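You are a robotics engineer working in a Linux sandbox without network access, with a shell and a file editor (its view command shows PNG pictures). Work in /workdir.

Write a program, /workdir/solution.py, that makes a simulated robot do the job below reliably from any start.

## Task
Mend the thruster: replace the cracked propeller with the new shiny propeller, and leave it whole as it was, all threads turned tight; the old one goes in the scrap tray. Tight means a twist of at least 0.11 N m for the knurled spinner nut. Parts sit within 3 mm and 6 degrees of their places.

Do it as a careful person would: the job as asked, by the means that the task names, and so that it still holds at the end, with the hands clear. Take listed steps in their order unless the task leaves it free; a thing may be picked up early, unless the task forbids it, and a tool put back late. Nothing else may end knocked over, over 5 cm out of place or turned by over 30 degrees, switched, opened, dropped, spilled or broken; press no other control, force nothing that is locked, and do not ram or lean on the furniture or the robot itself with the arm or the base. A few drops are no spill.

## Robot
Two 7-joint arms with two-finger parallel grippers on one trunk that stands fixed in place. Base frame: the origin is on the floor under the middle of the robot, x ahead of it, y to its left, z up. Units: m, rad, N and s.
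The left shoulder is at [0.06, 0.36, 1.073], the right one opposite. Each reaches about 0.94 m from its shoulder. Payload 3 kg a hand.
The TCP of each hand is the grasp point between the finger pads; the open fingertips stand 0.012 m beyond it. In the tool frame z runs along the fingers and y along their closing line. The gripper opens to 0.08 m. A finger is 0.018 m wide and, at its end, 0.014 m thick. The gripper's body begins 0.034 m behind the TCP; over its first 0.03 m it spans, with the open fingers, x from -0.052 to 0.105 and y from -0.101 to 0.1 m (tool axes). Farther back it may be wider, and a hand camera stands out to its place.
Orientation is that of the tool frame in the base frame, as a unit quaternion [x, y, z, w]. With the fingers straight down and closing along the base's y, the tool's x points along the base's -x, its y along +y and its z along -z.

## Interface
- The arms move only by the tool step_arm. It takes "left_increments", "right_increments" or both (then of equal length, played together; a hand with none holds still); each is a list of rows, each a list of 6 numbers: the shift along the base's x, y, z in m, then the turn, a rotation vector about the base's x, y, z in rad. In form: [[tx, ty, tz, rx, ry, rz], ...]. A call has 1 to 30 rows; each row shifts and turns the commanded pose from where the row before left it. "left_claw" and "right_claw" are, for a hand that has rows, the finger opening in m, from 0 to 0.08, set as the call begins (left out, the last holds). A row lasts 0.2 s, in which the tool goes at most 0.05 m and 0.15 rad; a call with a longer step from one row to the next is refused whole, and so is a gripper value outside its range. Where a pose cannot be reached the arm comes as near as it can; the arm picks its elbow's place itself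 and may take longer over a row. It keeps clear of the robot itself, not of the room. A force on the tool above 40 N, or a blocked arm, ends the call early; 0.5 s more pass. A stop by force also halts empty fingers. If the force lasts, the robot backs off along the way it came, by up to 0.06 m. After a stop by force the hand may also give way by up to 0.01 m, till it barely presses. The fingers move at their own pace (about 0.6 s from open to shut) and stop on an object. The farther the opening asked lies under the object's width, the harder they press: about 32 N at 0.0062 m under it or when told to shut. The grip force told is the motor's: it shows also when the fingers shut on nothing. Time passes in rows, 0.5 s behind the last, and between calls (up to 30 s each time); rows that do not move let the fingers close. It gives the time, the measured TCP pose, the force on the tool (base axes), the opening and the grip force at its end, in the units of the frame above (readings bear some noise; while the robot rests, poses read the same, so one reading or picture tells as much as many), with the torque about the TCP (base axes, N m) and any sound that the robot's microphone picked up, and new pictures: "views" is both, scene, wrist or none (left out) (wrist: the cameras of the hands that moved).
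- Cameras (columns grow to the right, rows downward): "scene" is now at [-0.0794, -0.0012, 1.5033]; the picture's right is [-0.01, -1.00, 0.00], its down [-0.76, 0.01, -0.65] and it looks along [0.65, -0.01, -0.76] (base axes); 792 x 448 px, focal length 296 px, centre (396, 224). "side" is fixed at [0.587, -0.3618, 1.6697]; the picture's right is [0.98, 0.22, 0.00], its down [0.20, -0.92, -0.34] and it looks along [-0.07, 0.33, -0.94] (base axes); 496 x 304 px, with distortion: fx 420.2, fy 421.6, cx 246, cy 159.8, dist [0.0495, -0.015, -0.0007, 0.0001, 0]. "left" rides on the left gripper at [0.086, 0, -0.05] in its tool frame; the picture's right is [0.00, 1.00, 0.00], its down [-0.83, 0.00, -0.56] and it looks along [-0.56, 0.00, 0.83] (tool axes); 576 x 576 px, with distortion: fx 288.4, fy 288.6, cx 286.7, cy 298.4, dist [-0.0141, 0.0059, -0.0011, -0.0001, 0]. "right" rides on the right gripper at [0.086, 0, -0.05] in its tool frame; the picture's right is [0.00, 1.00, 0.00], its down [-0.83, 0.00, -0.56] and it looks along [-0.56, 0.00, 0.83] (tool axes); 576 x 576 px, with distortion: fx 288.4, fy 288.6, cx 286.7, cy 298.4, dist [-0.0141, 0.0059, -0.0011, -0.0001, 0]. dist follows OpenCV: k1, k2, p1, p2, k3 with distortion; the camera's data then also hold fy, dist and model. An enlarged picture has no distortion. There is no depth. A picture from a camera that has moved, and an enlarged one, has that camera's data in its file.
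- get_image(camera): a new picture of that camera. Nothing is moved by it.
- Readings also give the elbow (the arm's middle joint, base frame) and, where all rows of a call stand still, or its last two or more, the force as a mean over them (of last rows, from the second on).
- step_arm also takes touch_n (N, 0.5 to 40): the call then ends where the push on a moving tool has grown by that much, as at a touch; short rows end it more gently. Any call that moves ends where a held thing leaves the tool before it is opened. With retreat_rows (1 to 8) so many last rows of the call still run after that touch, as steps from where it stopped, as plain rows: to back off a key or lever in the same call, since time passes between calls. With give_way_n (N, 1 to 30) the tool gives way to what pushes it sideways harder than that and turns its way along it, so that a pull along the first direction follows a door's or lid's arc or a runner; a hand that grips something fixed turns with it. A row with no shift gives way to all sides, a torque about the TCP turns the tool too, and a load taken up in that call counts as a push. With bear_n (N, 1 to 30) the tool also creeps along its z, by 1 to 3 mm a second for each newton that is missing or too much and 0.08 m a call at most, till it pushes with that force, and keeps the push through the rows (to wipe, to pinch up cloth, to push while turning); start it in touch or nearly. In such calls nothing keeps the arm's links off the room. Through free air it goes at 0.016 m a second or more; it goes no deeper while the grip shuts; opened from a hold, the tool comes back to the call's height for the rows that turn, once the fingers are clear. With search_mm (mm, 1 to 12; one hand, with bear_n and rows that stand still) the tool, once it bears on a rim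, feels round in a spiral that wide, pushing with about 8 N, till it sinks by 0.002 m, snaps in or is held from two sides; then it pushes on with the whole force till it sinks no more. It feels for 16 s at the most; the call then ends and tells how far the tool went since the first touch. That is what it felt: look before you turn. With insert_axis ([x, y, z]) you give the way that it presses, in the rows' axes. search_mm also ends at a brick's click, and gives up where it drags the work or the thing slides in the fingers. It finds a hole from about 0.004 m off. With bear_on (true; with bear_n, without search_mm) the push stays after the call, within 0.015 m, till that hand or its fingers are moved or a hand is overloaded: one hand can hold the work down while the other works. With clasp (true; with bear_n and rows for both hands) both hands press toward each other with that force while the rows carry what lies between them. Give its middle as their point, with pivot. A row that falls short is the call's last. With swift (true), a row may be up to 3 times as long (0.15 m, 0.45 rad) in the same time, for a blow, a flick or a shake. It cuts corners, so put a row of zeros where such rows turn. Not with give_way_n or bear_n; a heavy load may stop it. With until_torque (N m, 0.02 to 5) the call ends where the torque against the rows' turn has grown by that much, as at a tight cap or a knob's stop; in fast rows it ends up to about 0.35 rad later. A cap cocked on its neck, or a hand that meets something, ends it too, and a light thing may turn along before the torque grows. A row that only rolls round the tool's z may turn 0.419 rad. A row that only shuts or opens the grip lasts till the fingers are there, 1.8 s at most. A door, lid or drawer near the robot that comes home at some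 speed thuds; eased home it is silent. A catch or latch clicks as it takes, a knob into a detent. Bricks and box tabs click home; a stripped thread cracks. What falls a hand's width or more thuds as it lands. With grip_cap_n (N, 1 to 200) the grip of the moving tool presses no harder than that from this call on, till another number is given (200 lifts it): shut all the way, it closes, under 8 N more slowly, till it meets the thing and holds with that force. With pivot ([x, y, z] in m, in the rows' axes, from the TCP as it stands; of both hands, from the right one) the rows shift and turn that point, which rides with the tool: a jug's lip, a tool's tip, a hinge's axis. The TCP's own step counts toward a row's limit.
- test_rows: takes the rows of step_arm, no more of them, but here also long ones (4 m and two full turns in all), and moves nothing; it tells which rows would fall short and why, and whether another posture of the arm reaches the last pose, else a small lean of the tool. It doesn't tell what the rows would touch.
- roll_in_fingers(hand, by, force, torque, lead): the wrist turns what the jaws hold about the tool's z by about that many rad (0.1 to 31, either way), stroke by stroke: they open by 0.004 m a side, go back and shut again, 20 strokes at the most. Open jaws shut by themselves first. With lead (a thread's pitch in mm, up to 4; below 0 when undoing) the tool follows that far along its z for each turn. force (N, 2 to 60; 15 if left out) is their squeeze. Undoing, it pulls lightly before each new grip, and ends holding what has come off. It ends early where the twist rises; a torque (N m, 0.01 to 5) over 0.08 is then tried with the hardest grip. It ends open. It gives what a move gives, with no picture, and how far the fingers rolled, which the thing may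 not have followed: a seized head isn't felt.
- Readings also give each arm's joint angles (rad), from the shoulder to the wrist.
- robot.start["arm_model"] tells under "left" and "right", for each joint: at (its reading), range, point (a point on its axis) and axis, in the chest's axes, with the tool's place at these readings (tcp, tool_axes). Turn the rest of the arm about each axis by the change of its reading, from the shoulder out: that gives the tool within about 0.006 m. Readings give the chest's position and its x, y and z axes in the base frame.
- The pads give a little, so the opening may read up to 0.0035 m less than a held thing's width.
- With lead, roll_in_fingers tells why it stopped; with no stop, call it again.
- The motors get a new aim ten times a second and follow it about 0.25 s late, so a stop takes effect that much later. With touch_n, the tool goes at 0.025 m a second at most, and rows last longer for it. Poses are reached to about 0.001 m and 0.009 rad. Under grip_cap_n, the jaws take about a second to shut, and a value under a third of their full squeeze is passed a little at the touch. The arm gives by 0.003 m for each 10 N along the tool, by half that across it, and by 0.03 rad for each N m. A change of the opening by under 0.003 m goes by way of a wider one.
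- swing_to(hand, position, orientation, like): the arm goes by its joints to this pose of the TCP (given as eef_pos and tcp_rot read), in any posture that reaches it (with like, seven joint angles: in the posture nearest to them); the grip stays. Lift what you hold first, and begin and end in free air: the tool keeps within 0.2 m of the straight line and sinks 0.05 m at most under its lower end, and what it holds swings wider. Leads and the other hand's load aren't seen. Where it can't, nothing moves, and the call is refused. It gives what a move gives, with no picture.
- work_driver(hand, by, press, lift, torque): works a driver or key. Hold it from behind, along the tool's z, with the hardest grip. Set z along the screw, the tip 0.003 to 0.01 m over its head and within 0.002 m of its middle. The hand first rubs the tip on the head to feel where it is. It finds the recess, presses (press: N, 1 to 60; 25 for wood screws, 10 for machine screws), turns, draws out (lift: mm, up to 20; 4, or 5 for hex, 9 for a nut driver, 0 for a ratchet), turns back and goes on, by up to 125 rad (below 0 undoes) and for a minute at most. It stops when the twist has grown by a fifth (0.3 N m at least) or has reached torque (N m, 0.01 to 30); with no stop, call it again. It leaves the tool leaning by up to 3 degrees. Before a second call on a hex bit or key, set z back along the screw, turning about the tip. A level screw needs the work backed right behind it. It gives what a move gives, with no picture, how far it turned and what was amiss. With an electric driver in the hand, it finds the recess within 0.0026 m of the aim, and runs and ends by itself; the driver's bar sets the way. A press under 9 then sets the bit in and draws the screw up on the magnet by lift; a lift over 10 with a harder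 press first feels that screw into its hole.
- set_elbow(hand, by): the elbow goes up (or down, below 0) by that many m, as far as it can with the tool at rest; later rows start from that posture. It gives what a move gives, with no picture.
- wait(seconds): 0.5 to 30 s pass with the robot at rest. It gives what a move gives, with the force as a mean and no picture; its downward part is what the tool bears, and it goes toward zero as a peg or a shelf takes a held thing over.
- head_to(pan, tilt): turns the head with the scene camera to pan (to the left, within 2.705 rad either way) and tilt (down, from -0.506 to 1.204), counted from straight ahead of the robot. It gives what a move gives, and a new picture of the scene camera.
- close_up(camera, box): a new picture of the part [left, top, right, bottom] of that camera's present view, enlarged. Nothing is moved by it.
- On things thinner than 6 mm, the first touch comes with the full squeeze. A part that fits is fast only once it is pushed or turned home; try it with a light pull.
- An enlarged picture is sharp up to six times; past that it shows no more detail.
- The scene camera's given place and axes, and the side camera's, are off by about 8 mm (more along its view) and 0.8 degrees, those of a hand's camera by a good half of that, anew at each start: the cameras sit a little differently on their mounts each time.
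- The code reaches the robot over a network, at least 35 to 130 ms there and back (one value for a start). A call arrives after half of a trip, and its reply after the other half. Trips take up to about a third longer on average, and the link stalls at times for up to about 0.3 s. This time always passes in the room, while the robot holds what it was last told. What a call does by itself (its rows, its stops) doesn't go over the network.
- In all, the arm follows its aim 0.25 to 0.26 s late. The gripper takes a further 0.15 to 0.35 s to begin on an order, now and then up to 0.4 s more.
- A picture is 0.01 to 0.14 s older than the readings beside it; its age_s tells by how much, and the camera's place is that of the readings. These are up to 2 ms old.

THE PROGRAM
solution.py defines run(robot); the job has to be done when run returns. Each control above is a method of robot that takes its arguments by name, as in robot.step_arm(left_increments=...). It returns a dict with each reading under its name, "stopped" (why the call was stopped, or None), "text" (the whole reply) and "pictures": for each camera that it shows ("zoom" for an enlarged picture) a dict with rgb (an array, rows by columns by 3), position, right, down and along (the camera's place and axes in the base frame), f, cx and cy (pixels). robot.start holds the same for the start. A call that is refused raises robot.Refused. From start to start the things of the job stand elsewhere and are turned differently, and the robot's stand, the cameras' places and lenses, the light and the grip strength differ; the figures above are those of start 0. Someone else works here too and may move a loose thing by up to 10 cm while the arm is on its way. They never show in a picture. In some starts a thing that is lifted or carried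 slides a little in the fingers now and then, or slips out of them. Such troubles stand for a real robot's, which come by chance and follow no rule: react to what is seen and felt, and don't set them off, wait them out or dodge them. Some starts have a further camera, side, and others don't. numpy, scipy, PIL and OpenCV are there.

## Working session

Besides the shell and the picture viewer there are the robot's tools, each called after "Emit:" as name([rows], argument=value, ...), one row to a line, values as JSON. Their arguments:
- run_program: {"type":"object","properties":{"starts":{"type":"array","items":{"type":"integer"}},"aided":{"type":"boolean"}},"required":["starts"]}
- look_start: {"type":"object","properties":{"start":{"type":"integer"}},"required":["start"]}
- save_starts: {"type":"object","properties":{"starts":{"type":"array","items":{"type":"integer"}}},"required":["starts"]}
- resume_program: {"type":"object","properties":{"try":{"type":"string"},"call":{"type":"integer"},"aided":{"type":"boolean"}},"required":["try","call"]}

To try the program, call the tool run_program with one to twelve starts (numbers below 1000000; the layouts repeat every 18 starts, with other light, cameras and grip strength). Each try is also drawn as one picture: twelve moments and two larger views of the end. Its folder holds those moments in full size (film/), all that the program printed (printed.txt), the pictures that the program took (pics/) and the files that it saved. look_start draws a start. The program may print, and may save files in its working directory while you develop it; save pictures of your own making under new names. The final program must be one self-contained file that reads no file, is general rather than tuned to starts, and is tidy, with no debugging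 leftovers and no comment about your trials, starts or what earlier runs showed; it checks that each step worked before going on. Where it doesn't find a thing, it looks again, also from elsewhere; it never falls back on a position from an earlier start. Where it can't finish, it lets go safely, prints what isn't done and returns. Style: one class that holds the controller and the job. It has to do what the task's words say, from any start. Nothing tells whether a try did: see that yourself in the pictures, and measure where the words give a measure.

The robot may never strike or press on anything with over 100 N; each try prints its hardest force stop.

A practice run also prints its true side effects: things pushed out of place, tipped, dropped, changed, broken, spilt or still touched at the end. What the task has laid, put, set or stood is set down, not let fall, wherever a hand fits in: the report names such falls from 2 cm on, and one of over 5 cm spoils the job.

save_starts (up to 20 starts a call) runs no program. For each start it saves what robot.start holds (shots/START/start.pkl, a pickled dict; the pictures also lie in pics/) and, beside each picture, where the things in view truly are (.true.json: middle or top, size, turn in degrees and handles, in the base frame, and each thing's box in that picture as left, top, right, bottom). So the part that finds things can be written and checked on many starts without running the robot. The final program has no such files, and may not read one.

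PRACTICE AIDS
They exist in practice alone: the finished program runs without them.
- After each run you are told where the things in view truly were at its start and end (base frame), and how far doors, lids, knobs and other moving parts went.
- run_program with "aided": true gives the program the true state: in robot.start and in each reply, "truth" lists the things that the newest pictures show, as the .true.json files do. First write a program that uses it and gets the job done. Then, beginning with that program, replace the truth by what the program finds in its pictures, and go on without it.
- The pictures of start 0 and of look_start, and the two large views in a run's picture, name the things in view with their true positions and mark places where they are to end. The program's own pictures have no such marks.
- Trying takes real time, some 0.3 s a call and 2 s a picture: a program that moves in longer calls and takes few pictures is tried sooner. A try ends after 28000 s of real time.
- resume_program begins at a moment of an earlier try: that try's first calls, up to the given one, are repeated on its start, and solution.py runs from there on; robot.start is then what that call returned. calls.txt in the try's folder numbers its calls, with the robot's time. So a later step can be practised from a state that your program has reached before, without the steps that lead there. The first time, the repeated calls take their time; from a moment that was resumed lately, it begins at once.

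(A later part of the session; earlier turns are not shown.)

```bash
cd /workdir; python tmp/show.py 400 4 015_start0:17,18 015_start0:17,18:m 015_start13:17,18 015_start13:17,18:m 015_start9:17,15:m 015_start0:11,14:m; for s in 0; do sed -n '/STEP scrap/,$p' runs/015_start$s/log.txt | grep -v " m[0-9]" | sed -n '12,22p' | cut -c1-150; done; sed -n '/STEP fit_new/,$p' runs/015_start13/log.txt | cut -c1-135 | grep -v " m[0-9]* .*[0-9]   *$" | head -70
```

```text
 238.5 UPR(0s) old [21, 22] 0.17 [ 0.6435 -0.1346  0.7736] tilt 27 yaw 62 err [ 186.4 -150.3   28.2] dyaw -12 ttilt 0
 238.5 TIP(2s) old [21, 22] 0.23 [ 0.6292 -0.1374  0.7911] tilt 90 yaw 121 err [ 177.5 -145.    34.1] dyaw 47 ttilt 0
 246.3 UPR(0s) old [23, 24] 0.98 [ 0.7203 -0.2227  0.7406] tilt 0 yaw -43 err [ 257.4 -236.9   -3.4] dyaw 3 ttilt 0
 254.6 UPR(0s) old [25, 26] 0.17 [ 0.7701 -0.0222  0.8108] tilt 19 yaw -9 err [303.1 -36.8  66.1] dyaw 37 ttilt 0
 254.6 TIP(2s) old [25, 26] 0.26 [ 0.7811 -0.027   0.8222] tilt 68 yaw -107 err [306.7 -38.2  70.1] dyaw 59 ttilt 0
 275.2 UPR(0s) old [29, 30] 0.12 [0.3653 0.1021 0.8178] tilt 18 yaw 39 err [-93.7  88.8  73.1] dyaw -35 ttilt 0
 275.2 TIP(2s) old [29, 30] 0.22 [0.3659 0.1134 0.8192] tilt 113 yaw -38 err [-105.2   90.4   57.1] dyaw 8 ttilt 0
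 285.0 UPR(0s) old [31, 32] 0.19 [ 0.6263 -0.1231  0.7741] tilt 29 yaw 17 err [ 164.8 -131.2   28.4] dyaw -57 ttilt 0
 285.0 TIP(2s) old [31, 32] 0.20 [ 0.6321 -0.1286  0.7758] tilt 60 yaw -146 err [ 159.8 -136.6   25.2] dyaw 20 ttilt 0
 293.1 UPR(0s) old [33, 34] 0.98 [ 0.7203 -0.2224  0.74  ] tilt 0 yaw -42 err [ 257.5 -236.7   -4. ] dyaw 4 ttilt 0
 312.1 UPR(0s) old [37, 38] 0.15 [ 0.6395 -0.1438  0.7698] tilt 34 yaw 31 err [ 182.1 -163.    23.6] dyaw -43 ttilt 0
 605.3 STEP fit_new_propeller table 0.7404999999999999 axis [ 0.63647188 -0.0001284   0.        ]
 612.0 UPR(0s) new [98, 99] 0.97 [ 0.592  -0.0978  0.7405] tilt 1 yaw 56 err [-0.1 -0.4  0.5] dyaw -0 ttilt 0
 617.1 FIT new [100] 0.99 [ 0.5922 -0.0984  0.7407] tilt 0 yaw 56 err [ 0.1 -1.   0.7] dyaw -0 ttilt 0
 619.1  m5 [ 0.5906 -0.0988  0.7675] y20 F [ 0  0 -1] M -0.05 w 0.0365 {'touch_n': 6}  
 620.7 FIT new [101] 0.83 [ 0.5919 -0.0985  0.7409] tilt 0 yaw 56 err [-0.2 -1.1  0.9] dyaw -0 ttilt 0
 627.7 FIT new [102] 0.69 [ 0.637  -0.0017  0.8368] tilt 1 yaw 75 err [ 0.2 -0.2  0.8] dyaw -0 ttilt 0
 635.1  m15 [ 0.6357 -0.      0.851 ] y39 F [0 0 0] M 0.0 w 0.0172 {'touch_n': 5} the force on the tool changed by as much as was  
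 636.2 FIT new [103] 0.67 [ 0.6359 -0.0001  0.8235] tilt 1 yaw 74 err [-0.9 -0.4  1.5] dyaw 0 ttilt 0
 639.3 FIT new [104] 0.68 [ 0.6363 -0.0001  0.8378] tilt 1 yaw 74 err [-0.5 -0.4  0.8] dyaw 0 ttilt 0
 644.2  m15 [ 0.6363 -0.0001  0.8508] y40 F [0 0 0] M 0.0 w 0.0172 {'touch_n': 5} the force on the tool changed by as much as was  
 650.8  m3 [ 0.6356 -0.0011  0.8165] y40 F [1 2 0] M -0.01 w 0.0172 {'bear_n': 8, 'search_mm': 4} it sank and bears again, or is held f
 651.9 FIT new [105] 0.67 [ 0.6361 -0.0007  0.7888] tilt 1 yaw 74 err [-0.9 -0.2  0.8] dyaw 0 ttilt 0
 654.3 STEP refit_nut table 0.7404999999999999 axis [ 0.63647188 -0.0001284   0.        ]
 662.3 UPR(0s) nut [106, 107] 1.00 [ 0.7683 -0.2573  0.7418] tilt 1 yaw -0 err [-0.8 -0.4  1.8] dyaw -0 ttilt 0
 667.4 FIT nut [108] 1.00 [ 0.7684 -0.2582  0.7416] tilt 1 yaw -0 err [-0.7 -1.3  1.6] dyaw -0 ttilt 0
 669.4  m6 [ 0.7683 -0.2583  0.7561] y-260 F [0 0 0] M 0.01 w 0.0428 {'touch_n': 6}  
 671.0 FIT nut [109] 1.00 [ 0.7683 -0.2578  0.7413] tilt 1 yaw -0 err [-0.7 -0.9  1.3] dyaw 0 ttilt 0
 679.6 FIT nut [110] 0.79 [0.6362 0.0005 0.8407] tilt 2 yaw -0 err [-0.2  0.4  0.7] dyaw 0 ttilt 0
 684.8  m4 [0.6365 0.     0.8354] y-260 F [0 0 0] M 0.01 w 0.0216 {'touch_n': 5} the force on the tool changed by as much as was  
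 685.9 FIT nut [111] 0.77 [0.6361 0.0003 0.8213] tilt 2 yaw -1 err [ 0.2 -0.1  1.3] dyaw -0 ttilt 0
 690.3 AXIS [ 0.6364 -0.0001] h 0.0800 [0.636, 0.0, 0.831] -152.0
 694.9  m16 [ 0.6366 -0.0003  0.8332] y-60 F [ 0  0 -3] M -0.04 w 0.0219 {'until_torque': 0.1}  
 704.4 AXIS [0.6363 0.0001] h 0.0792 [0.636, 0.0, 0.831] -68.0
 709.1  m17 [ 0.6367 -0.0003  0.8319] y-59 F [ 1  0 -2] M -0.01 w 0.0218 {'until_torque': 0.1}  
 716.4 AXIS [0.6364 0.    ] h 0.0785 [0.636, 0.0, 0.83] 17.0
 720.4  m17 [0.6364 0.     0.8322] y-60 F [0 0 0] M -0.05 w 0.0214 {'until_torque': 0.1}  
 729.3 AXIS [0.6364 0.    ] h 0.0777 [0.636, 0.0, 0.829] 103.0
 734.1  m17 [ 0.6363 -0.      0.8312] y-60 F [ 1  1 -2] M 0.0 w 0.0221 {'until_torque': 0.1}  
 741.9 AXIS [0.6364 0.    ] h 0.0769 [0.636, 0.0, 0.828] -172.0
 745.9  m17 [ 0.6365 -0.0003  0.8302] y-60 F [ 1 -3  1] M -0.06 w 0.0221 {'until_torque': 0.1}  
 752.5 AXIS [ 0.6364 -0.    ] h 0.0762 [0.636, 0.0, 0.827] -86.0
 756.5  m17 [0.6364 0.     0.8296] y-60 F [ 1  2 -1] M -0.02 w 0.0221 {'until_torque': 0.1}  
 762.3 AXIS [0.6363 0.0001] h 0.0754 [0.636, 0.0, 0.827] -2.0
 767.1  m17 [ 0.6364 -0.0002  0.8292] y-60 F [ 0  0 -2] M -0.03 w 0.0219 {'until_torque': 0.1}  
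 776.8 AXIS [0.6364 0.    ] h 0.0747 [0.636, 0.0, 0.826] 83.0
 780.5  m17 [0.636  0.0001 0.8285] y-10 F [-2  1  0] M 0.05 w 0.0217 {'until_torque': 0.1} the torque grew by the amount asked; the com
 782.8 FIT nut [112] 0.96 [ 0.6363 -0.0005  0.815 ] tilt 0 yaw 0 err [ 0.3 -0.5  1. ] dyaw -0 ttilt 0
 791.0 AXIS [0.6364 0.    ] h 0.0740 [0.636, 0.0, 0.825] -144.0
 792.0  m30 [0.6363 0.     0.8273] y-146 F [0 0 0] M -0.09 w 0.0224 {'until_torque': 0.16} the torque grew by the amount asked; the com
 795.2 AXIS [0.6364 0.    ] h 0.0740 [0.636, 0.0, 0.825] -146.0
 796.3  m30 [ 0.6361 -0.0002  0.8283] y-146 F [0 0 0] M -0.21 w 0.0218 {'until_torque': 0.16} the torque grew by the amount asked; the 
 798.5 STEP refit_guard table 0.7404999999999999 axis [0.63636867 0.00001687 0.        ]
 806.0 UPR(0s) guard [113, 114] 0.95 [ 0.7166 -0.1375  0.7402] tilt 0 yaw 41 err [-0.4 -0.6  0.7] dyaw 0 ttilt 0
 810.3 FIT guard [115] 0.93 [ 0.7164 -0.1375  0.7402] tilt 0 yaw 41 err [-0.6 -0.6  0.7] dyaw 0 ttilt 0
 812.3  m6 [ 0.7168 -0.1383  0.8199] y-249 F [0 0 1] M 0.01 w 0.0449 {'touch_n': 6}  
 814.0 FIT guard [116] 0.83 [ 0.7164 -0.1377  0.7403] tilt 0 yaw 41 err [-0.6 -0.7  0.8] dyaw 0 ttilt 0
 824.9 FIT guard [117] 0.78 [ 0.6363 -0.0013  0.8515] tilt 1 yaw 45 err [ 0.5 -0.9  1. ] dyaw -0 ttilt 0
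 833.0  m20 [ 0.6367 -0.0005  0.8609] y-246 F [-1  0  0] M 0.01 w 0.0243 {'touch_n': 10} the force on the tool changed by as much as wa
 834.1 FIT guard [118] 0.62 [ 0.636  -0.0004  0.7806] tilt 1 yaw 45 err [ 0.4 -0.6  0.1] dyaw -0 ttilt 0
 842.2  m12 [0.6368 0.0002 0.8774] y-246 F [ 0 -1  0] M -0.02 w 0.0002 {'touch_n': 12} the force on the tool changed by as much as was 
```

View /workdir/tmp/sheet.png

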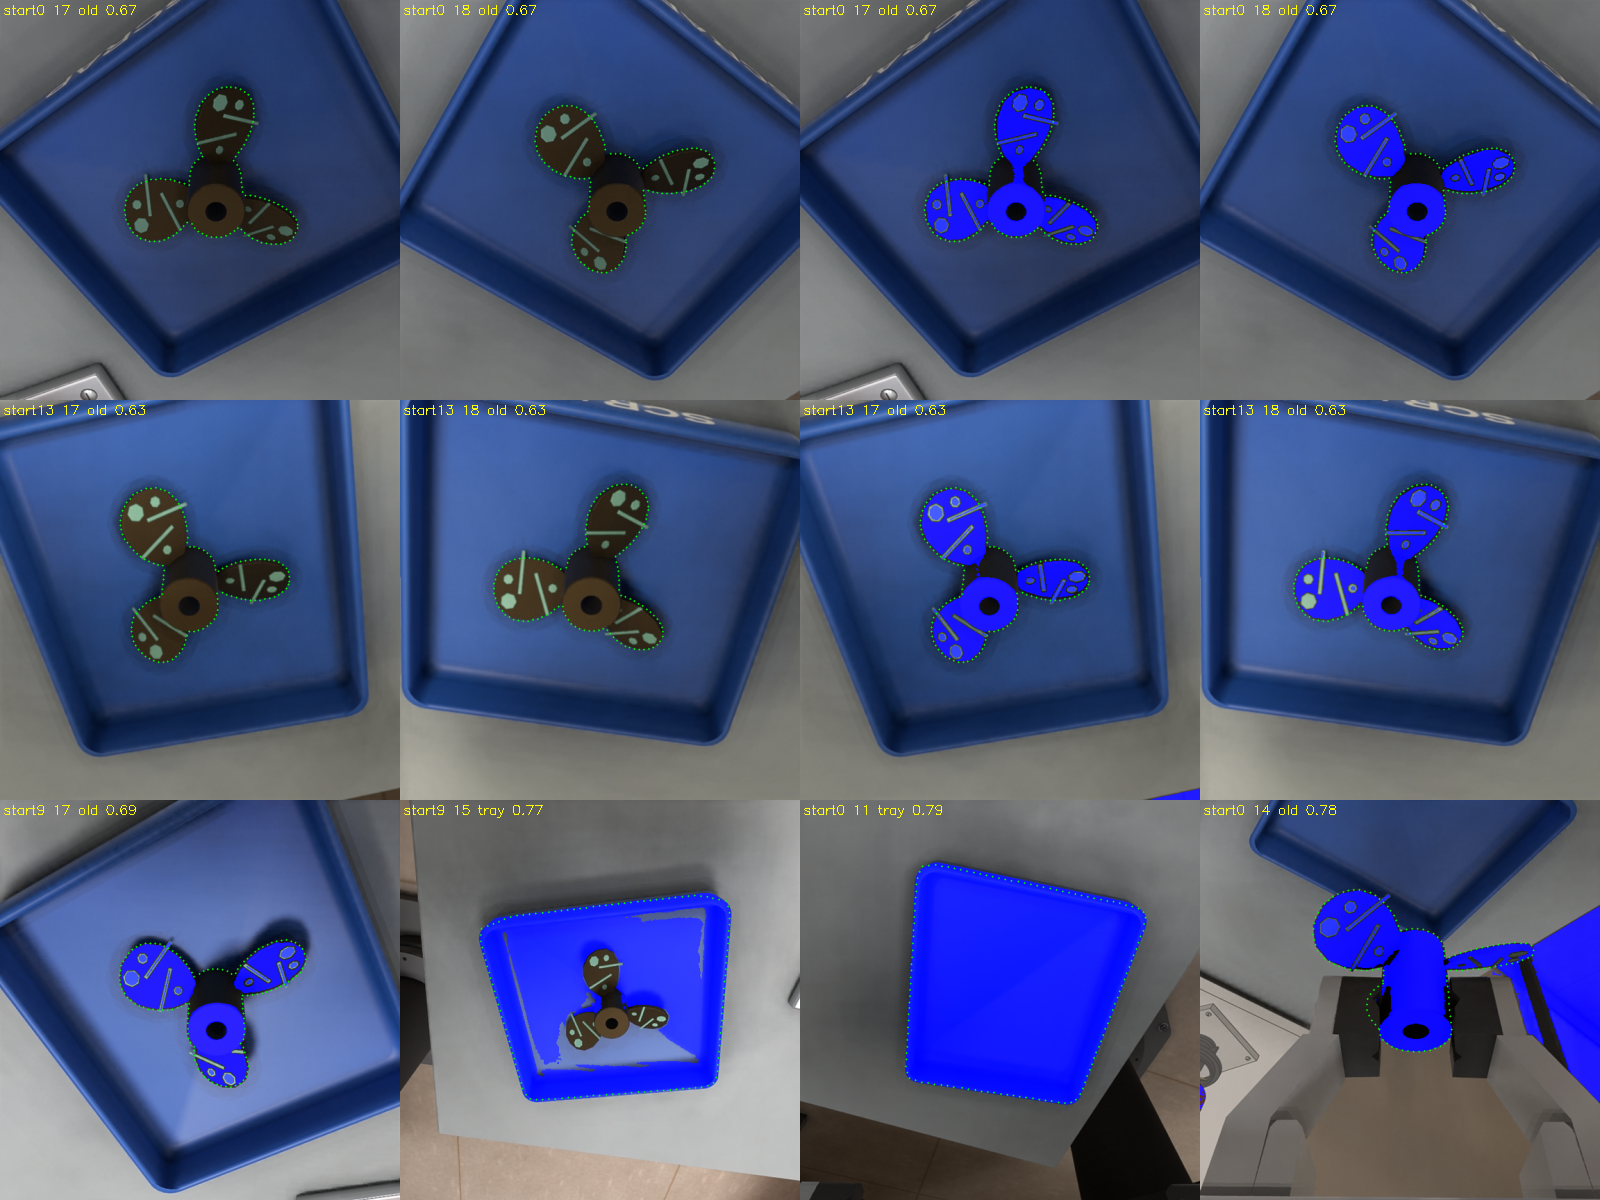

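```bash
cd /workdir; ls; wc -l main.py; sed -n 1,420p main.py
```

```text
__pycache__
main.py
mk.sh
pics
runs
shots
solution.py
start0
tmp
1050 main.py
"""Mend the thruster: swap the cracked propeller for the new one and close it up again.

One arm does the job. Every part is found by fitting its outline to pictures of the hand
camera, which is first calibrated on the guard; heights and the shaft's axis are refined by touch.
A pose is (position of the middle of the part's foot, rotation matrix), in the base frame.
"""
import cv2
import numpy as np
from scipy.ndimage import binary_fill_holes, distance_transform_edt, map_coordinates
from scipy.spatial.transform import Rotation

UP = np.array([0.0, 0.0, 1.0])
FLAT = np.array([1.0, 1.0, 0.0])
TURN = 2 * np.pi

# The robot.
FINGERS_DOWN = np.diag([-1.0, 1.0, -1.0])
FINGERTIP = 0.012           # how far the fingertips stand beyond the TCP
PAD_DEPTH = 0.006           # how far the middle of a grip lies beyond the TCP
WRIST_LENGTH = 0.207
WRIST_REACH = 0.785
WRIST_ROLL = (-3.2, 1.6)    # usable range of the last joint
MOUNT_SPREAD = (0.005, 0.008)

# The parts: height, radius, width and height of the place to grip, and turn between like positions.
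HEIGHT = {"guard": 0.085, "nut": 0.022, "old": 0.026, "new": 0.026, "tray": 0.024}
RADIUS = {"guard": 0.042, "nut": 0.012, "old": 0.033, "new": 0.033, "tray": 0.075}
GRIP_WIDTH = {"guard": 0.025, "nut": 0.023, "old": 0.017, "new": 0.017}
GRIP_HEIGHT = {"guard": 0.074, "nut": 0.0075, "old": 0.0215, "new": 0.0215}
SYMMETRY = {"guard": TURN / 4, "nut": 0.0, "old": TURN / 3, "new": TURN / 3, "tray": TURN / 2}
LABEL = {"guard": "guard", "nut": "nut", "old": "cracked propeller", "new": "new propeller",
         "tray": "scrap tray"}

# Colours as bands of (least hue, greatest hue, least saturation, least value).
VERDIGRIS = (110, 175, 0.22, 0.12)
COLOURS = {
    "guard": [(9, 33, 0.52, 0.07)],
    "nut": [(-20, 9, 0.42, 0.07)],
    "old": [(15, 60, 0.3, 0.04), VERDIGRIS],
    "new": [(30, 65, 0.42, 0.07), (40, 70, 0.15, 0.9)],
    "tray": [(205, 245, 0.45, 0.07)],
}

# The thruster: heights over the table.
SEAT = {"guard": 0.040, "nut": 0.074, "old": 0.048, "new": 0.048}
SHAFT_TIP = 0.083
THREAD_LENGTH = 0.006
THREAD_PITCH = 0.001
TIGHT = 0.16                # twist that has to be felt; the job asks for 0.11 N m
TRAY_FLOOR = 0.004

TRAVEL_HEIGHT = 0.15
SURVEY_HEIGHT = 0.38
MAP_CELL = 0.004
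MAP_REACH = 0.42
GOOD_FIT = 0.6


class ThrusterRepair:
    """Controls one arm with its camera and does the repair."""

    def __init__(self, robot):
        self.robot = robot
        self.reading = robot.start
        self.shapes = self.build_shapes()
        self.scene = self.as_view(robot.start["pictures"]["scene"])
        self.mount = np.zeros(6)        # correction to the hand camera's given place and axes
        self.hand = self.eye = None
        self.aim = self.aim_axes = self.yaw = self.lean = None
        self.table = self.axis = None   # the table's height; the shaft's axis at height 0
        self.cells = self.table_top = None
        self.leaflet = np.empty((0, 3))
        self.poses = {}                 # where each part was last seen or put
        self.first_yaw = {}
        self.held = self.in_hand = None

    # ------------------------------------------------------------------ geometry

    @staticmethod
    def rotation(vector):
        return Rotation.from_rotvec(vector).as_matrix()

    @staticmethod
    def attitude(yaw, lean=0.0):
        """Axes of a tool that points down; its camera looks, and it leans, toward yaw."""
        return Rotation.from_euler("ZY", [yaw, -lean]).as_matrix() @ FINGERS_DOWN

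    @staticmethod
    def heading(vector):
        return np.arctan2(vector[1], vector[0])

    @staticmethod
    def wrap(angle, period=TURN):
        return (angle + period / 2) % period - period / 2

    @staticmethod
    def tilt(pose):
        return np.arccos(np.clip(pose[1][2, 2], -1, 1))

    @staticmethod
    def apart(first, second):
        return np.linalg.norm((first - second) * FLAT, axis=-1)

    @staticmethod
    def lathe(profile, angles=np.arange(40) * TURN / 40):
        """Points of a (radius, height) profile in mm, turned about z."""
        return np.array([[r * np.cos(a), r * np.sin(a), z] for r, z in profile for a in angles]) / 1000

    def build_shapes(self):
        """Each part as a list of convex pieces."""
        wall = [(41.1, 0), (41.8, 19), (40.8, 31.2), (36.3, 31.2), (36.7, 0)]
        guard = [self.lathe(wall, (a, a + TURN / 32)) for a in np.arange(32) * TURN / 32]
        guard += [self.lathe([(11, 60.8), (11, 81.4)]), self.lathe([(12.9, 81.4), (12.9, 84), (11.9, 85)])]
        ball = self.lathe([(2.1 * np.cos(a), 2.1 * np.sin(a)) for a in (-1.1, -0.55, 0, 0.55, 1.1)],
                          np.arange(8) * TURN / 8)
        for angle in np.arange(4) * TURN / 4:
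            strut = self.lathe([(36.3, 29), (36.3, 48.9), (24, 61.8), (11, 63.5)], [angle])
            guard += [np.vstack([a + ball, b + ball]) for a, b in zip(strut, strut[1:])]

        nut = [self.lathe([(12.3, 0), (12.3, 10.1), (11.1, 12.7), (8.1, 17.5), (4.7, 20.1), (2, 22)])]

        x, y, z = self.lathe([(1, -0.7), (1, 0.7)], np.arange(20) * TURN / 20).T
        blade = np.c_[0.0198 + 12.5 * x, 10 * y * (1 + 200 * x), z]
        blade = blade @ self.rotation([0.51, 0, 0]).T + 0.0075 * UP
        propeller = [self.lathe([(8.6, 0), (8.6, 26)])]
        propeller += [blade @ self.rotation(UP * k * TURN / 3).T for k in range(3)]

        ring = self.lathe([(1000, 0)], np.arange(80) * TURN / 80)
        square = ring / np.linalg.norm(ring, 20, axis=1)[:, None]
        tray = [np.vstack([square * [0.0546, 0.05, 0], square * [0.0575, 0.0525, 0] + 0.023 * UP])]
        return {"guard": guard, "nut": nut, "old": propeller, "new": propeller, "tray": tray}

    def points(self, name, pose):
        return np.vstack(self.shapes[name]) @ pose[1].T + pose[0]

    def middle(self, name, pose):
        return pose[0] + pose[1][:, 2] * HEIGHT[name] / 2

    def upright(self, place, height, yaw=0.0):
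        """Pose of a part that stands at this height over the table."""
        return place * FLAT + UP * (self.table + height), self.rotation(UP * yaw)

    def on_thruster(self, name, pose):
        return self.apart(pose[0], self.axis) < 0.004 and pose[0][2] > self.table + SEAT[name] - 0.005

    # ------------------------------------------------------------------ arm

    def read(self, key):
        return np.array(self.reading[f"{self.hand}_{key}"])

    def tool(self):
        return self.read("eef_pos"), Rotation.from_quat(self.read("tcp_rot")).as_matrix()

    def shoulder(self, hand=None):
        joint = self.robot.start["arm_model"][hand or self.hand]["point"][0]
        return self.reading["chest position"] + np.array(joint) @ np.array(self.reading["chest axes"])

    def use(self, hand):
        """Make this the hand that moves and looks."""
        self.hand = hand
        picture = self.as_view(self.robot.start["pictures"][hand])
        axes = Rotation.from_quat(self.robot.start[f"{hand}_tcp_rot"]).as_matrix()
        offset = (picture["origin"] - self.robot.start[f"{hand}_eef_pos"]) @ axes
        self.eye = dict(picture, origin=offset, axes=picture["axes"] @ axes)
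        self.take_pose_as_aim(0.0)

    def take_pose_as_aim(self, near_yaw):
        self.aim, self.aim_axes = self.tool()
        closing = self.aim_axes[:, 1]
        self.yaw = near_yaw + self.wrap(self.heading(closing) - TURN / 4 - near_yaw)
        self.lean = np.arctan2(-self.aim_axes[2, 0], -self.aim_axes[2, 2])
        if self.aim_axes[2, 2] < -np.cos(0.02):
            self.lean, self.aim_axes = 0.0, self.attitude(self.yaw)

    def yaw_range(self, place):
        """The yaws that the wrist can take over this place."""
        sense = 1 if self.hand == "left" else -1
        return sorted(self.heading(place - self.shoulder()) + sense * roll for roll in WRIST_ROLL)

    def in_reach(self, position, axes):
        return self.apart(position - WRIST_LENGTH * axes[:, 2], self.shoulder()) < WRIST_REACH

    def step(self, rows, opening=None, **options):
        options[f"{self.hand}_increments"] = np.asarray(rows, float).tolist()
        if opening is not None:
            options[f"{self.hand}_claw"] = float(opening)
        self.reading = self.robot.step_arm(**options)
        return self.reading["stopped"]

    def move(self, position=None, yaw=None, lean=None, pace=0.04, turn=0.14, **options):
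        """Go in a straight line; tells why the move ended early, or None."""
        position = self.aim if position is None else position
        yaw = self.yaw if yaw is None else yaw
        lean = self.lean if lean is None else lean
        shift, swing = position - self.aim, np.array([yaw - self.yaw, lean - self.lean])
        count = int(max(np.linalg.norm(shift) / pace, abs(swing).sum() / turn)) + 1
        path = [self.aim_axes] + [self.attitude(*([self.yaw, self.lean] + swing * k / count))
                                  for k in range(1, count + 1)]
        rows = [np.r_[shift / count, Rotation.from_matrix(b @ a.T).as_rotvec()] for a, b in zip(path, path[1:])]
        for first in range(0, count, 30):
            stopped = self.step(rows[first:first + 30], **options)
            if stopped:
                break
        reached, axes = self.tool()
        if not stopped and (np.linalg.norm(reached - position) > 0.006
                            or Rotation.from_matrix(axes @ path[-1].T).magnitude() > 0.05):
            stopped = "fell short"
        if stopped:
            self.take_pose_as_aim((self.yaw + yaw) / 2)
        else:
            self.aim, self.aim_axes, self.yaw, self.lean = position, path[-1], yaw, lean
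        if self.held and self.read("gripper_width") < GRIP_WIDTH[self.held] / 2:
            name, self.held = self.held, None
            self.pause(2.0)
            self.poses[name] = self.aim * FLAT + UP * self.table, self.held_pose()[1]
            raise RuntimeError(f"the {LABEL[name]} slipped out of the fingers")
        return stopped

    def go(self, *target, **options):
        """A move through free air, which has to arrive."""
        stopped = self.move(*target, **options)
        if stopped == "fell short":
            stopped = self.move(*target, **options)
        if stopped:
            raise RuntimeError(f"the arm did not arrive: {stopped}")

    def settle(self):
        """Work off what the arm is still short of its aim."""
        for _ in range(4):
            position, axes = self.tool()
            shift, twist = self.aim - position, Rotation.from_matrix(self.aim_axes @ axes.T).as_rotvec()
            if np.linalg.norm(shift * [1, 1, 0.7]) < 0.0005 and np.linalg.norm(twist) < 0.012:
                break
            self.step([0.7 * np.r_[shift, twist]])

    def pause(self, seconds):
        self.reading = self.robot.wait(seconds=seconds)

    def set_fingers(self, opening):
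        self.step([np.zeros(6)], opening)

    def grasp(self, name):
        self.set_fingers(0.0)
        if not -0.005 < self.read("gripper_width") - GRIP_WIDTH[name] < 0.004:
            self.release(name)
            raise RuntimeError(f"the fingers missed the {LABEL[name]}")
        self.held = name

    def release(self, name):
        self.held = None
        self.set_fingers(GRIP_WIDTH[name] + 0.015)

    def back_off(self, distance=0.035):
        self.move(self.aim - distance * self.aim_axes[:, 2], pace=0.02)

    # ------------------------------------------------------------------ keeping clear

    def obstacles(self, *without):
        """Points on everything that stands on the table."""
        stand = self.lathe([(70, 6), (47, 20), (47, 40), (3, 60), (3, 1000 * SHAFT_TIP)])
        parts = [self.points(name, pose)[::2] for name, pose in self.poses.items()
                 if name not in without and name != self.held]
        return np.vstack([self.leaflet, stand + self.axis + UP * self.table] + parts)

    def room(self, position, axes, opening, obstacles):
        """Distance from the hand in this pose, and its way out along its z, to the nearest obstacle."""
        half = opening / 2
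        boxes = np.array([[[-0.010, half - 0.008, -0.012], [0.010, half + 0.015, FINGERTIP]],
                          [[-0.012, half - 0.008, -0.034], [0.012, half + 0.040, -0.012]],
                          [[-0.052, -0.101, -0.250], [0.105, 0.101, -0.034]]])
        local = ((obstacles - position) @ axes)[:, None]
        local[..., 1] = abs(local[..., 1])
        outside = np.maximum(np.maximum(boxes[:, 0] - local, local - boxes[:, 1]), 0)
        lowest = position[2] + (boxes[2] * axes[2]).min(axis=0).sum()
        return min(np.linalg.norm(outside, axis=2).min(), lowest - self.table)

    def best_hand_pose(self, options, name):
        """The cheapest of (cost, position, yaw, lean) that the arm reaches with room to spare."""
        obstacles, best = self.obstacles(name), None
        for cost, position, yaw, lean in sorted(options, key=lambda option: option[0]):
            if best and cost > best[0]:
                break
            axes, (low, high) = self.attitude(yaw, lean), self.yaw_range(position)
            if low <= yaw <= high and self.in_reach(position, axes):
                room = self.room(position, axes, GRIP_WIDTH[name] + 0.02, obstacles)
                cost += 40 * max(0.0, 0.014 - room) + 0.03 * abs(yaw - self.yaw) + 0.02 * (yaw - (low + high) / 2) ** 2
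                if room > 0.003 and (not best or cost < best[0]):
                    best = cost, position, yaw, lean
        if not best:
            raise RuntimeError(f"there is no room for the hand at the {LABEL[name]}")
        return best[1:]

    def travel(self, place, yaw=None, lean=0.0, height=TRAVEL_HEIGHT, opening=None):
        """Rise, cross above everything and come down to this height over the table."""
        yaw = np.clip(self.yaw if yaw is None else yaw, *self.yaw_range(place))
        obstacles, level = self.obstacles(), self.table + height
        while level < self.table + SURVEY_HEIGHT and any(
                self.room((self.aim + (place - self.aim) * k) * FLAT + UP * level,
                          self.attitude(self.yaw + (yaw - self.yaw) * k, self.lean + (lean - self.lean) * k),
                          0.06, obstacles) < 0.008 for k in np.linspace(0.1, 1, 10)):
            level += 0.02
        if self.aim[2] < level - 0.004:
            self.go(self.aim * FLAT + UP * level, pace=0.02)
        self.go(place * FLAT + UP * max(level, self.aim[2]), yaw, lean, opening=opening)
        end = place * FLAT + UP * (self.table + height)
        if self.aim[2] > end[2] + 0.004 and self.room(end, self.aim_axes, 0.06, obstacles) > 0.008:
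            self.go(end)

    def free_spot(self, name):
        """A clear place on the table, near the thruster, where the hand can come at this part."""
        spare = distance_transform_edt(self.table_top) * MAP_CELL - RADIUS[name] - 0.03
        spare = np.minimum(spare, distance_transform_edt(~self.under_leaflet()) * MAP_CELL - 0.09)
        spare = np.minimum(spare, WRIST_REACH - 0.06 - self.apart(self.cells, self.shoulder()))
        from_axis = self.apart(self.cells, self.axis)
        spare = np.minimum(spare, from_axis - 0.135)
        for other, pose in self.poses.items():
            if other != name:
                needed = 0.13 if {name, other} & {"guard", "tray"} else 0.085
                spare = np.minimum(spare, self.apart(self.cells, pose[0]) - needed)
        from_edge = distance_transform_edt(binary_fill_holes(self.table_top)) * MAP_CELL
        cost = from_axis - 8 * np.minimum(spare, 0) - 2.5 * np.minimum(from_edge, 0.11)
        return self.cells[self.table_top][cost[self.table_top].argmin()]

    def under_leaflet(self):
        return self.fill_hull(self.cells.shape[:2], (self.leaflet - self.cells[0, 0])[:, 1::-1] / MAP_CELL) > 0

    # ------------------------------------------------------------------ pictures

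    @staticmethod
    def as_view(picture, on_hand=False):
        axes = Rotation.from_matrix([picture["right"], picture["down"], picture["along"]]).as_matrix()
        return {"rgb": np.asarray(picture["rgb"]), "origin": np.array(picture["position"]), "axes": axes,
                "f": picture["f"], "centre": np.array([picture["cx"], picture["cy"]]),
                "on_hand": on_hand, "masks": {}}

    def camera(self, view, mount=None):
        """True place and axes of the camera that took this view."""
        if not view["on_hand"]:
            return view["origin"], view["axes"]
        mount = self.mount if mount is None else mount
        return view["origin"] + mount[:3] @ view["axes"], self.rotation(mount[3:]) @ view["axes"]

    def project(self, view, points, mount=None):
        origin, axes = self.camera(view, mount)
        local = (points - origin) @ axes.T
        return view["f"] * local[..., :2] / np.maximum(local[..., 2:], 0.005) + view["centre"]

    def rays(self, view, pixels):
        origin, axes = self.camera(view)
        directions = np.c_[(pixels - view["centre"]) / view["f"], np.ones(len(pixels))] @ axes
        return origin, directions / np.linalg.norm(directions, axis=1)[:, None]

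    def pixel_size(self, view, point):
        return np.linalg.norm(point - view["origin"]) / view["f"]

    def look(self, target=None, radius=None, scene=False):
        """A picture without distortion: all that the camera sees, or so much round the target."""
        wide = self.scene
        if not scene:
            position, axes = self.tool()
            wide = dict(self.eye, origin=position + axes @ self.eye["origin"], axes=self.eye["axes"] @ axes.T)
        size = np.array(wide["rgb"].shape[1::-1])
        box = np.r_[0, 0, size]
        if target is not None:
            half = np.clip(1.15 * radius / self.pixel_size(wide, target), 40, size.min() / 2)
            middle = np.clip(self.project(wide, target), half, size - half)
            box = np.r_[middle - half, middle + half].astype(int)
        reply = self.robot.close_up(camera="scene" if scene else self.hand, box=box.tolist())
        return self.as_view(reply["pictures"]["zoom"], on_hand=not scene)

    def look_at(self, name, pose, margin=0.012):
        return self.look(self.middle(name, pose), np.hypot(RADIUS[name], HEIGHT[name] / 2) + margin)

    @staticmethod
    def colour_mask(view, bands):
        """How much each pixel has one of these colours, from 0 to 1."""
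        key = tuple(bands)
        if key not in view["masks"]:
            smooth = cv2.GaussianBlur(view["rgb"].astype(np.float32) / 255, (0, 0), 0.7)
            hue, saturation, value = cv2.split(cv2.cvtColor(smooth, cv2.COLOR_RGB2HSV))
            hue = (hue + 60) % 360 - 60
            mask = np.any([(hue > low) & (hue < high) & (saturation > pure) & (value > bright)
                           for low, high, pure, bright in bands], axis=0)
            view["masks"][key] = cv2.GaussianBlur(mask.astype(np.float32), (0, 0), 0.9)
        return view["masks"][key]

    @staticmethod
    def sample(image, pixels, outside=0.0):
        return map_coordinates(image, [pixels[..., 1], pixels[..., 0]], order=1, cval=outside)

    @staticmethod
    def fill_hull(size, pixels):
        image = np.zeros(size, np.float32)
        if len(pixels):
            cv2.fillConvexPoly(image, cv2.convexHull(np.clip(pixels, -3000, 3000).round().astype(np.int32)), 1.0)
        return image

    def outline(self, name, view, pose, mount=None):
        """Points of the part (in its own frame) on its outline in this view, and their outward normals."""
        filled = np.zeros(view["rgb"].shape[:2], np.float32)
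        spacing = max(2.0, RADIUS[name] / 20 / self.pixel_size(view, pose[0]))
        points, normals = [], []
        for piece in self.shapes[name]:
            pixels = np.clip(self.project(view, piece @ pose[1].T + pose[0], mount), -3000, 3000)
            start = cv2.convexHull(pixels.astype(np.float32), returnPoints=False)[:, 0]
            cv2.fillConvexPoly(filled, np.round(pixels[start] * 16).astype(np.int32), 1.0, shift=4)
            end = np.roll(start, -1)
            sides = pixels[end] - pixels[start]
            lengths = np.hypot(*sides.T) + 1e-9
            run = np.r_[0, np.cumsum(lengths)]
            marks = np.arange(spacing / 2, run[-1], spacing)
            side = np.searchsorted(run, marks) - 1
            share = ((marks - run[side]) / lengths[side])[:, None]
            points.append(piece[start[side]] * (1 - share) + piece[end[side]] * share)
            normals.append(sides[side, ::-1] * [1, -1] / lengths[side, None])
        points, normals = np.vstack(points), np.vstack(normals)
        beyond = self.project(view, points @ pose[1].T + pose[0], mount) + 2.5 * normals
        bare = self.sample(filled, beyond, outside=1.0) < 0.2
        return points[bare], normals[bare]
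```

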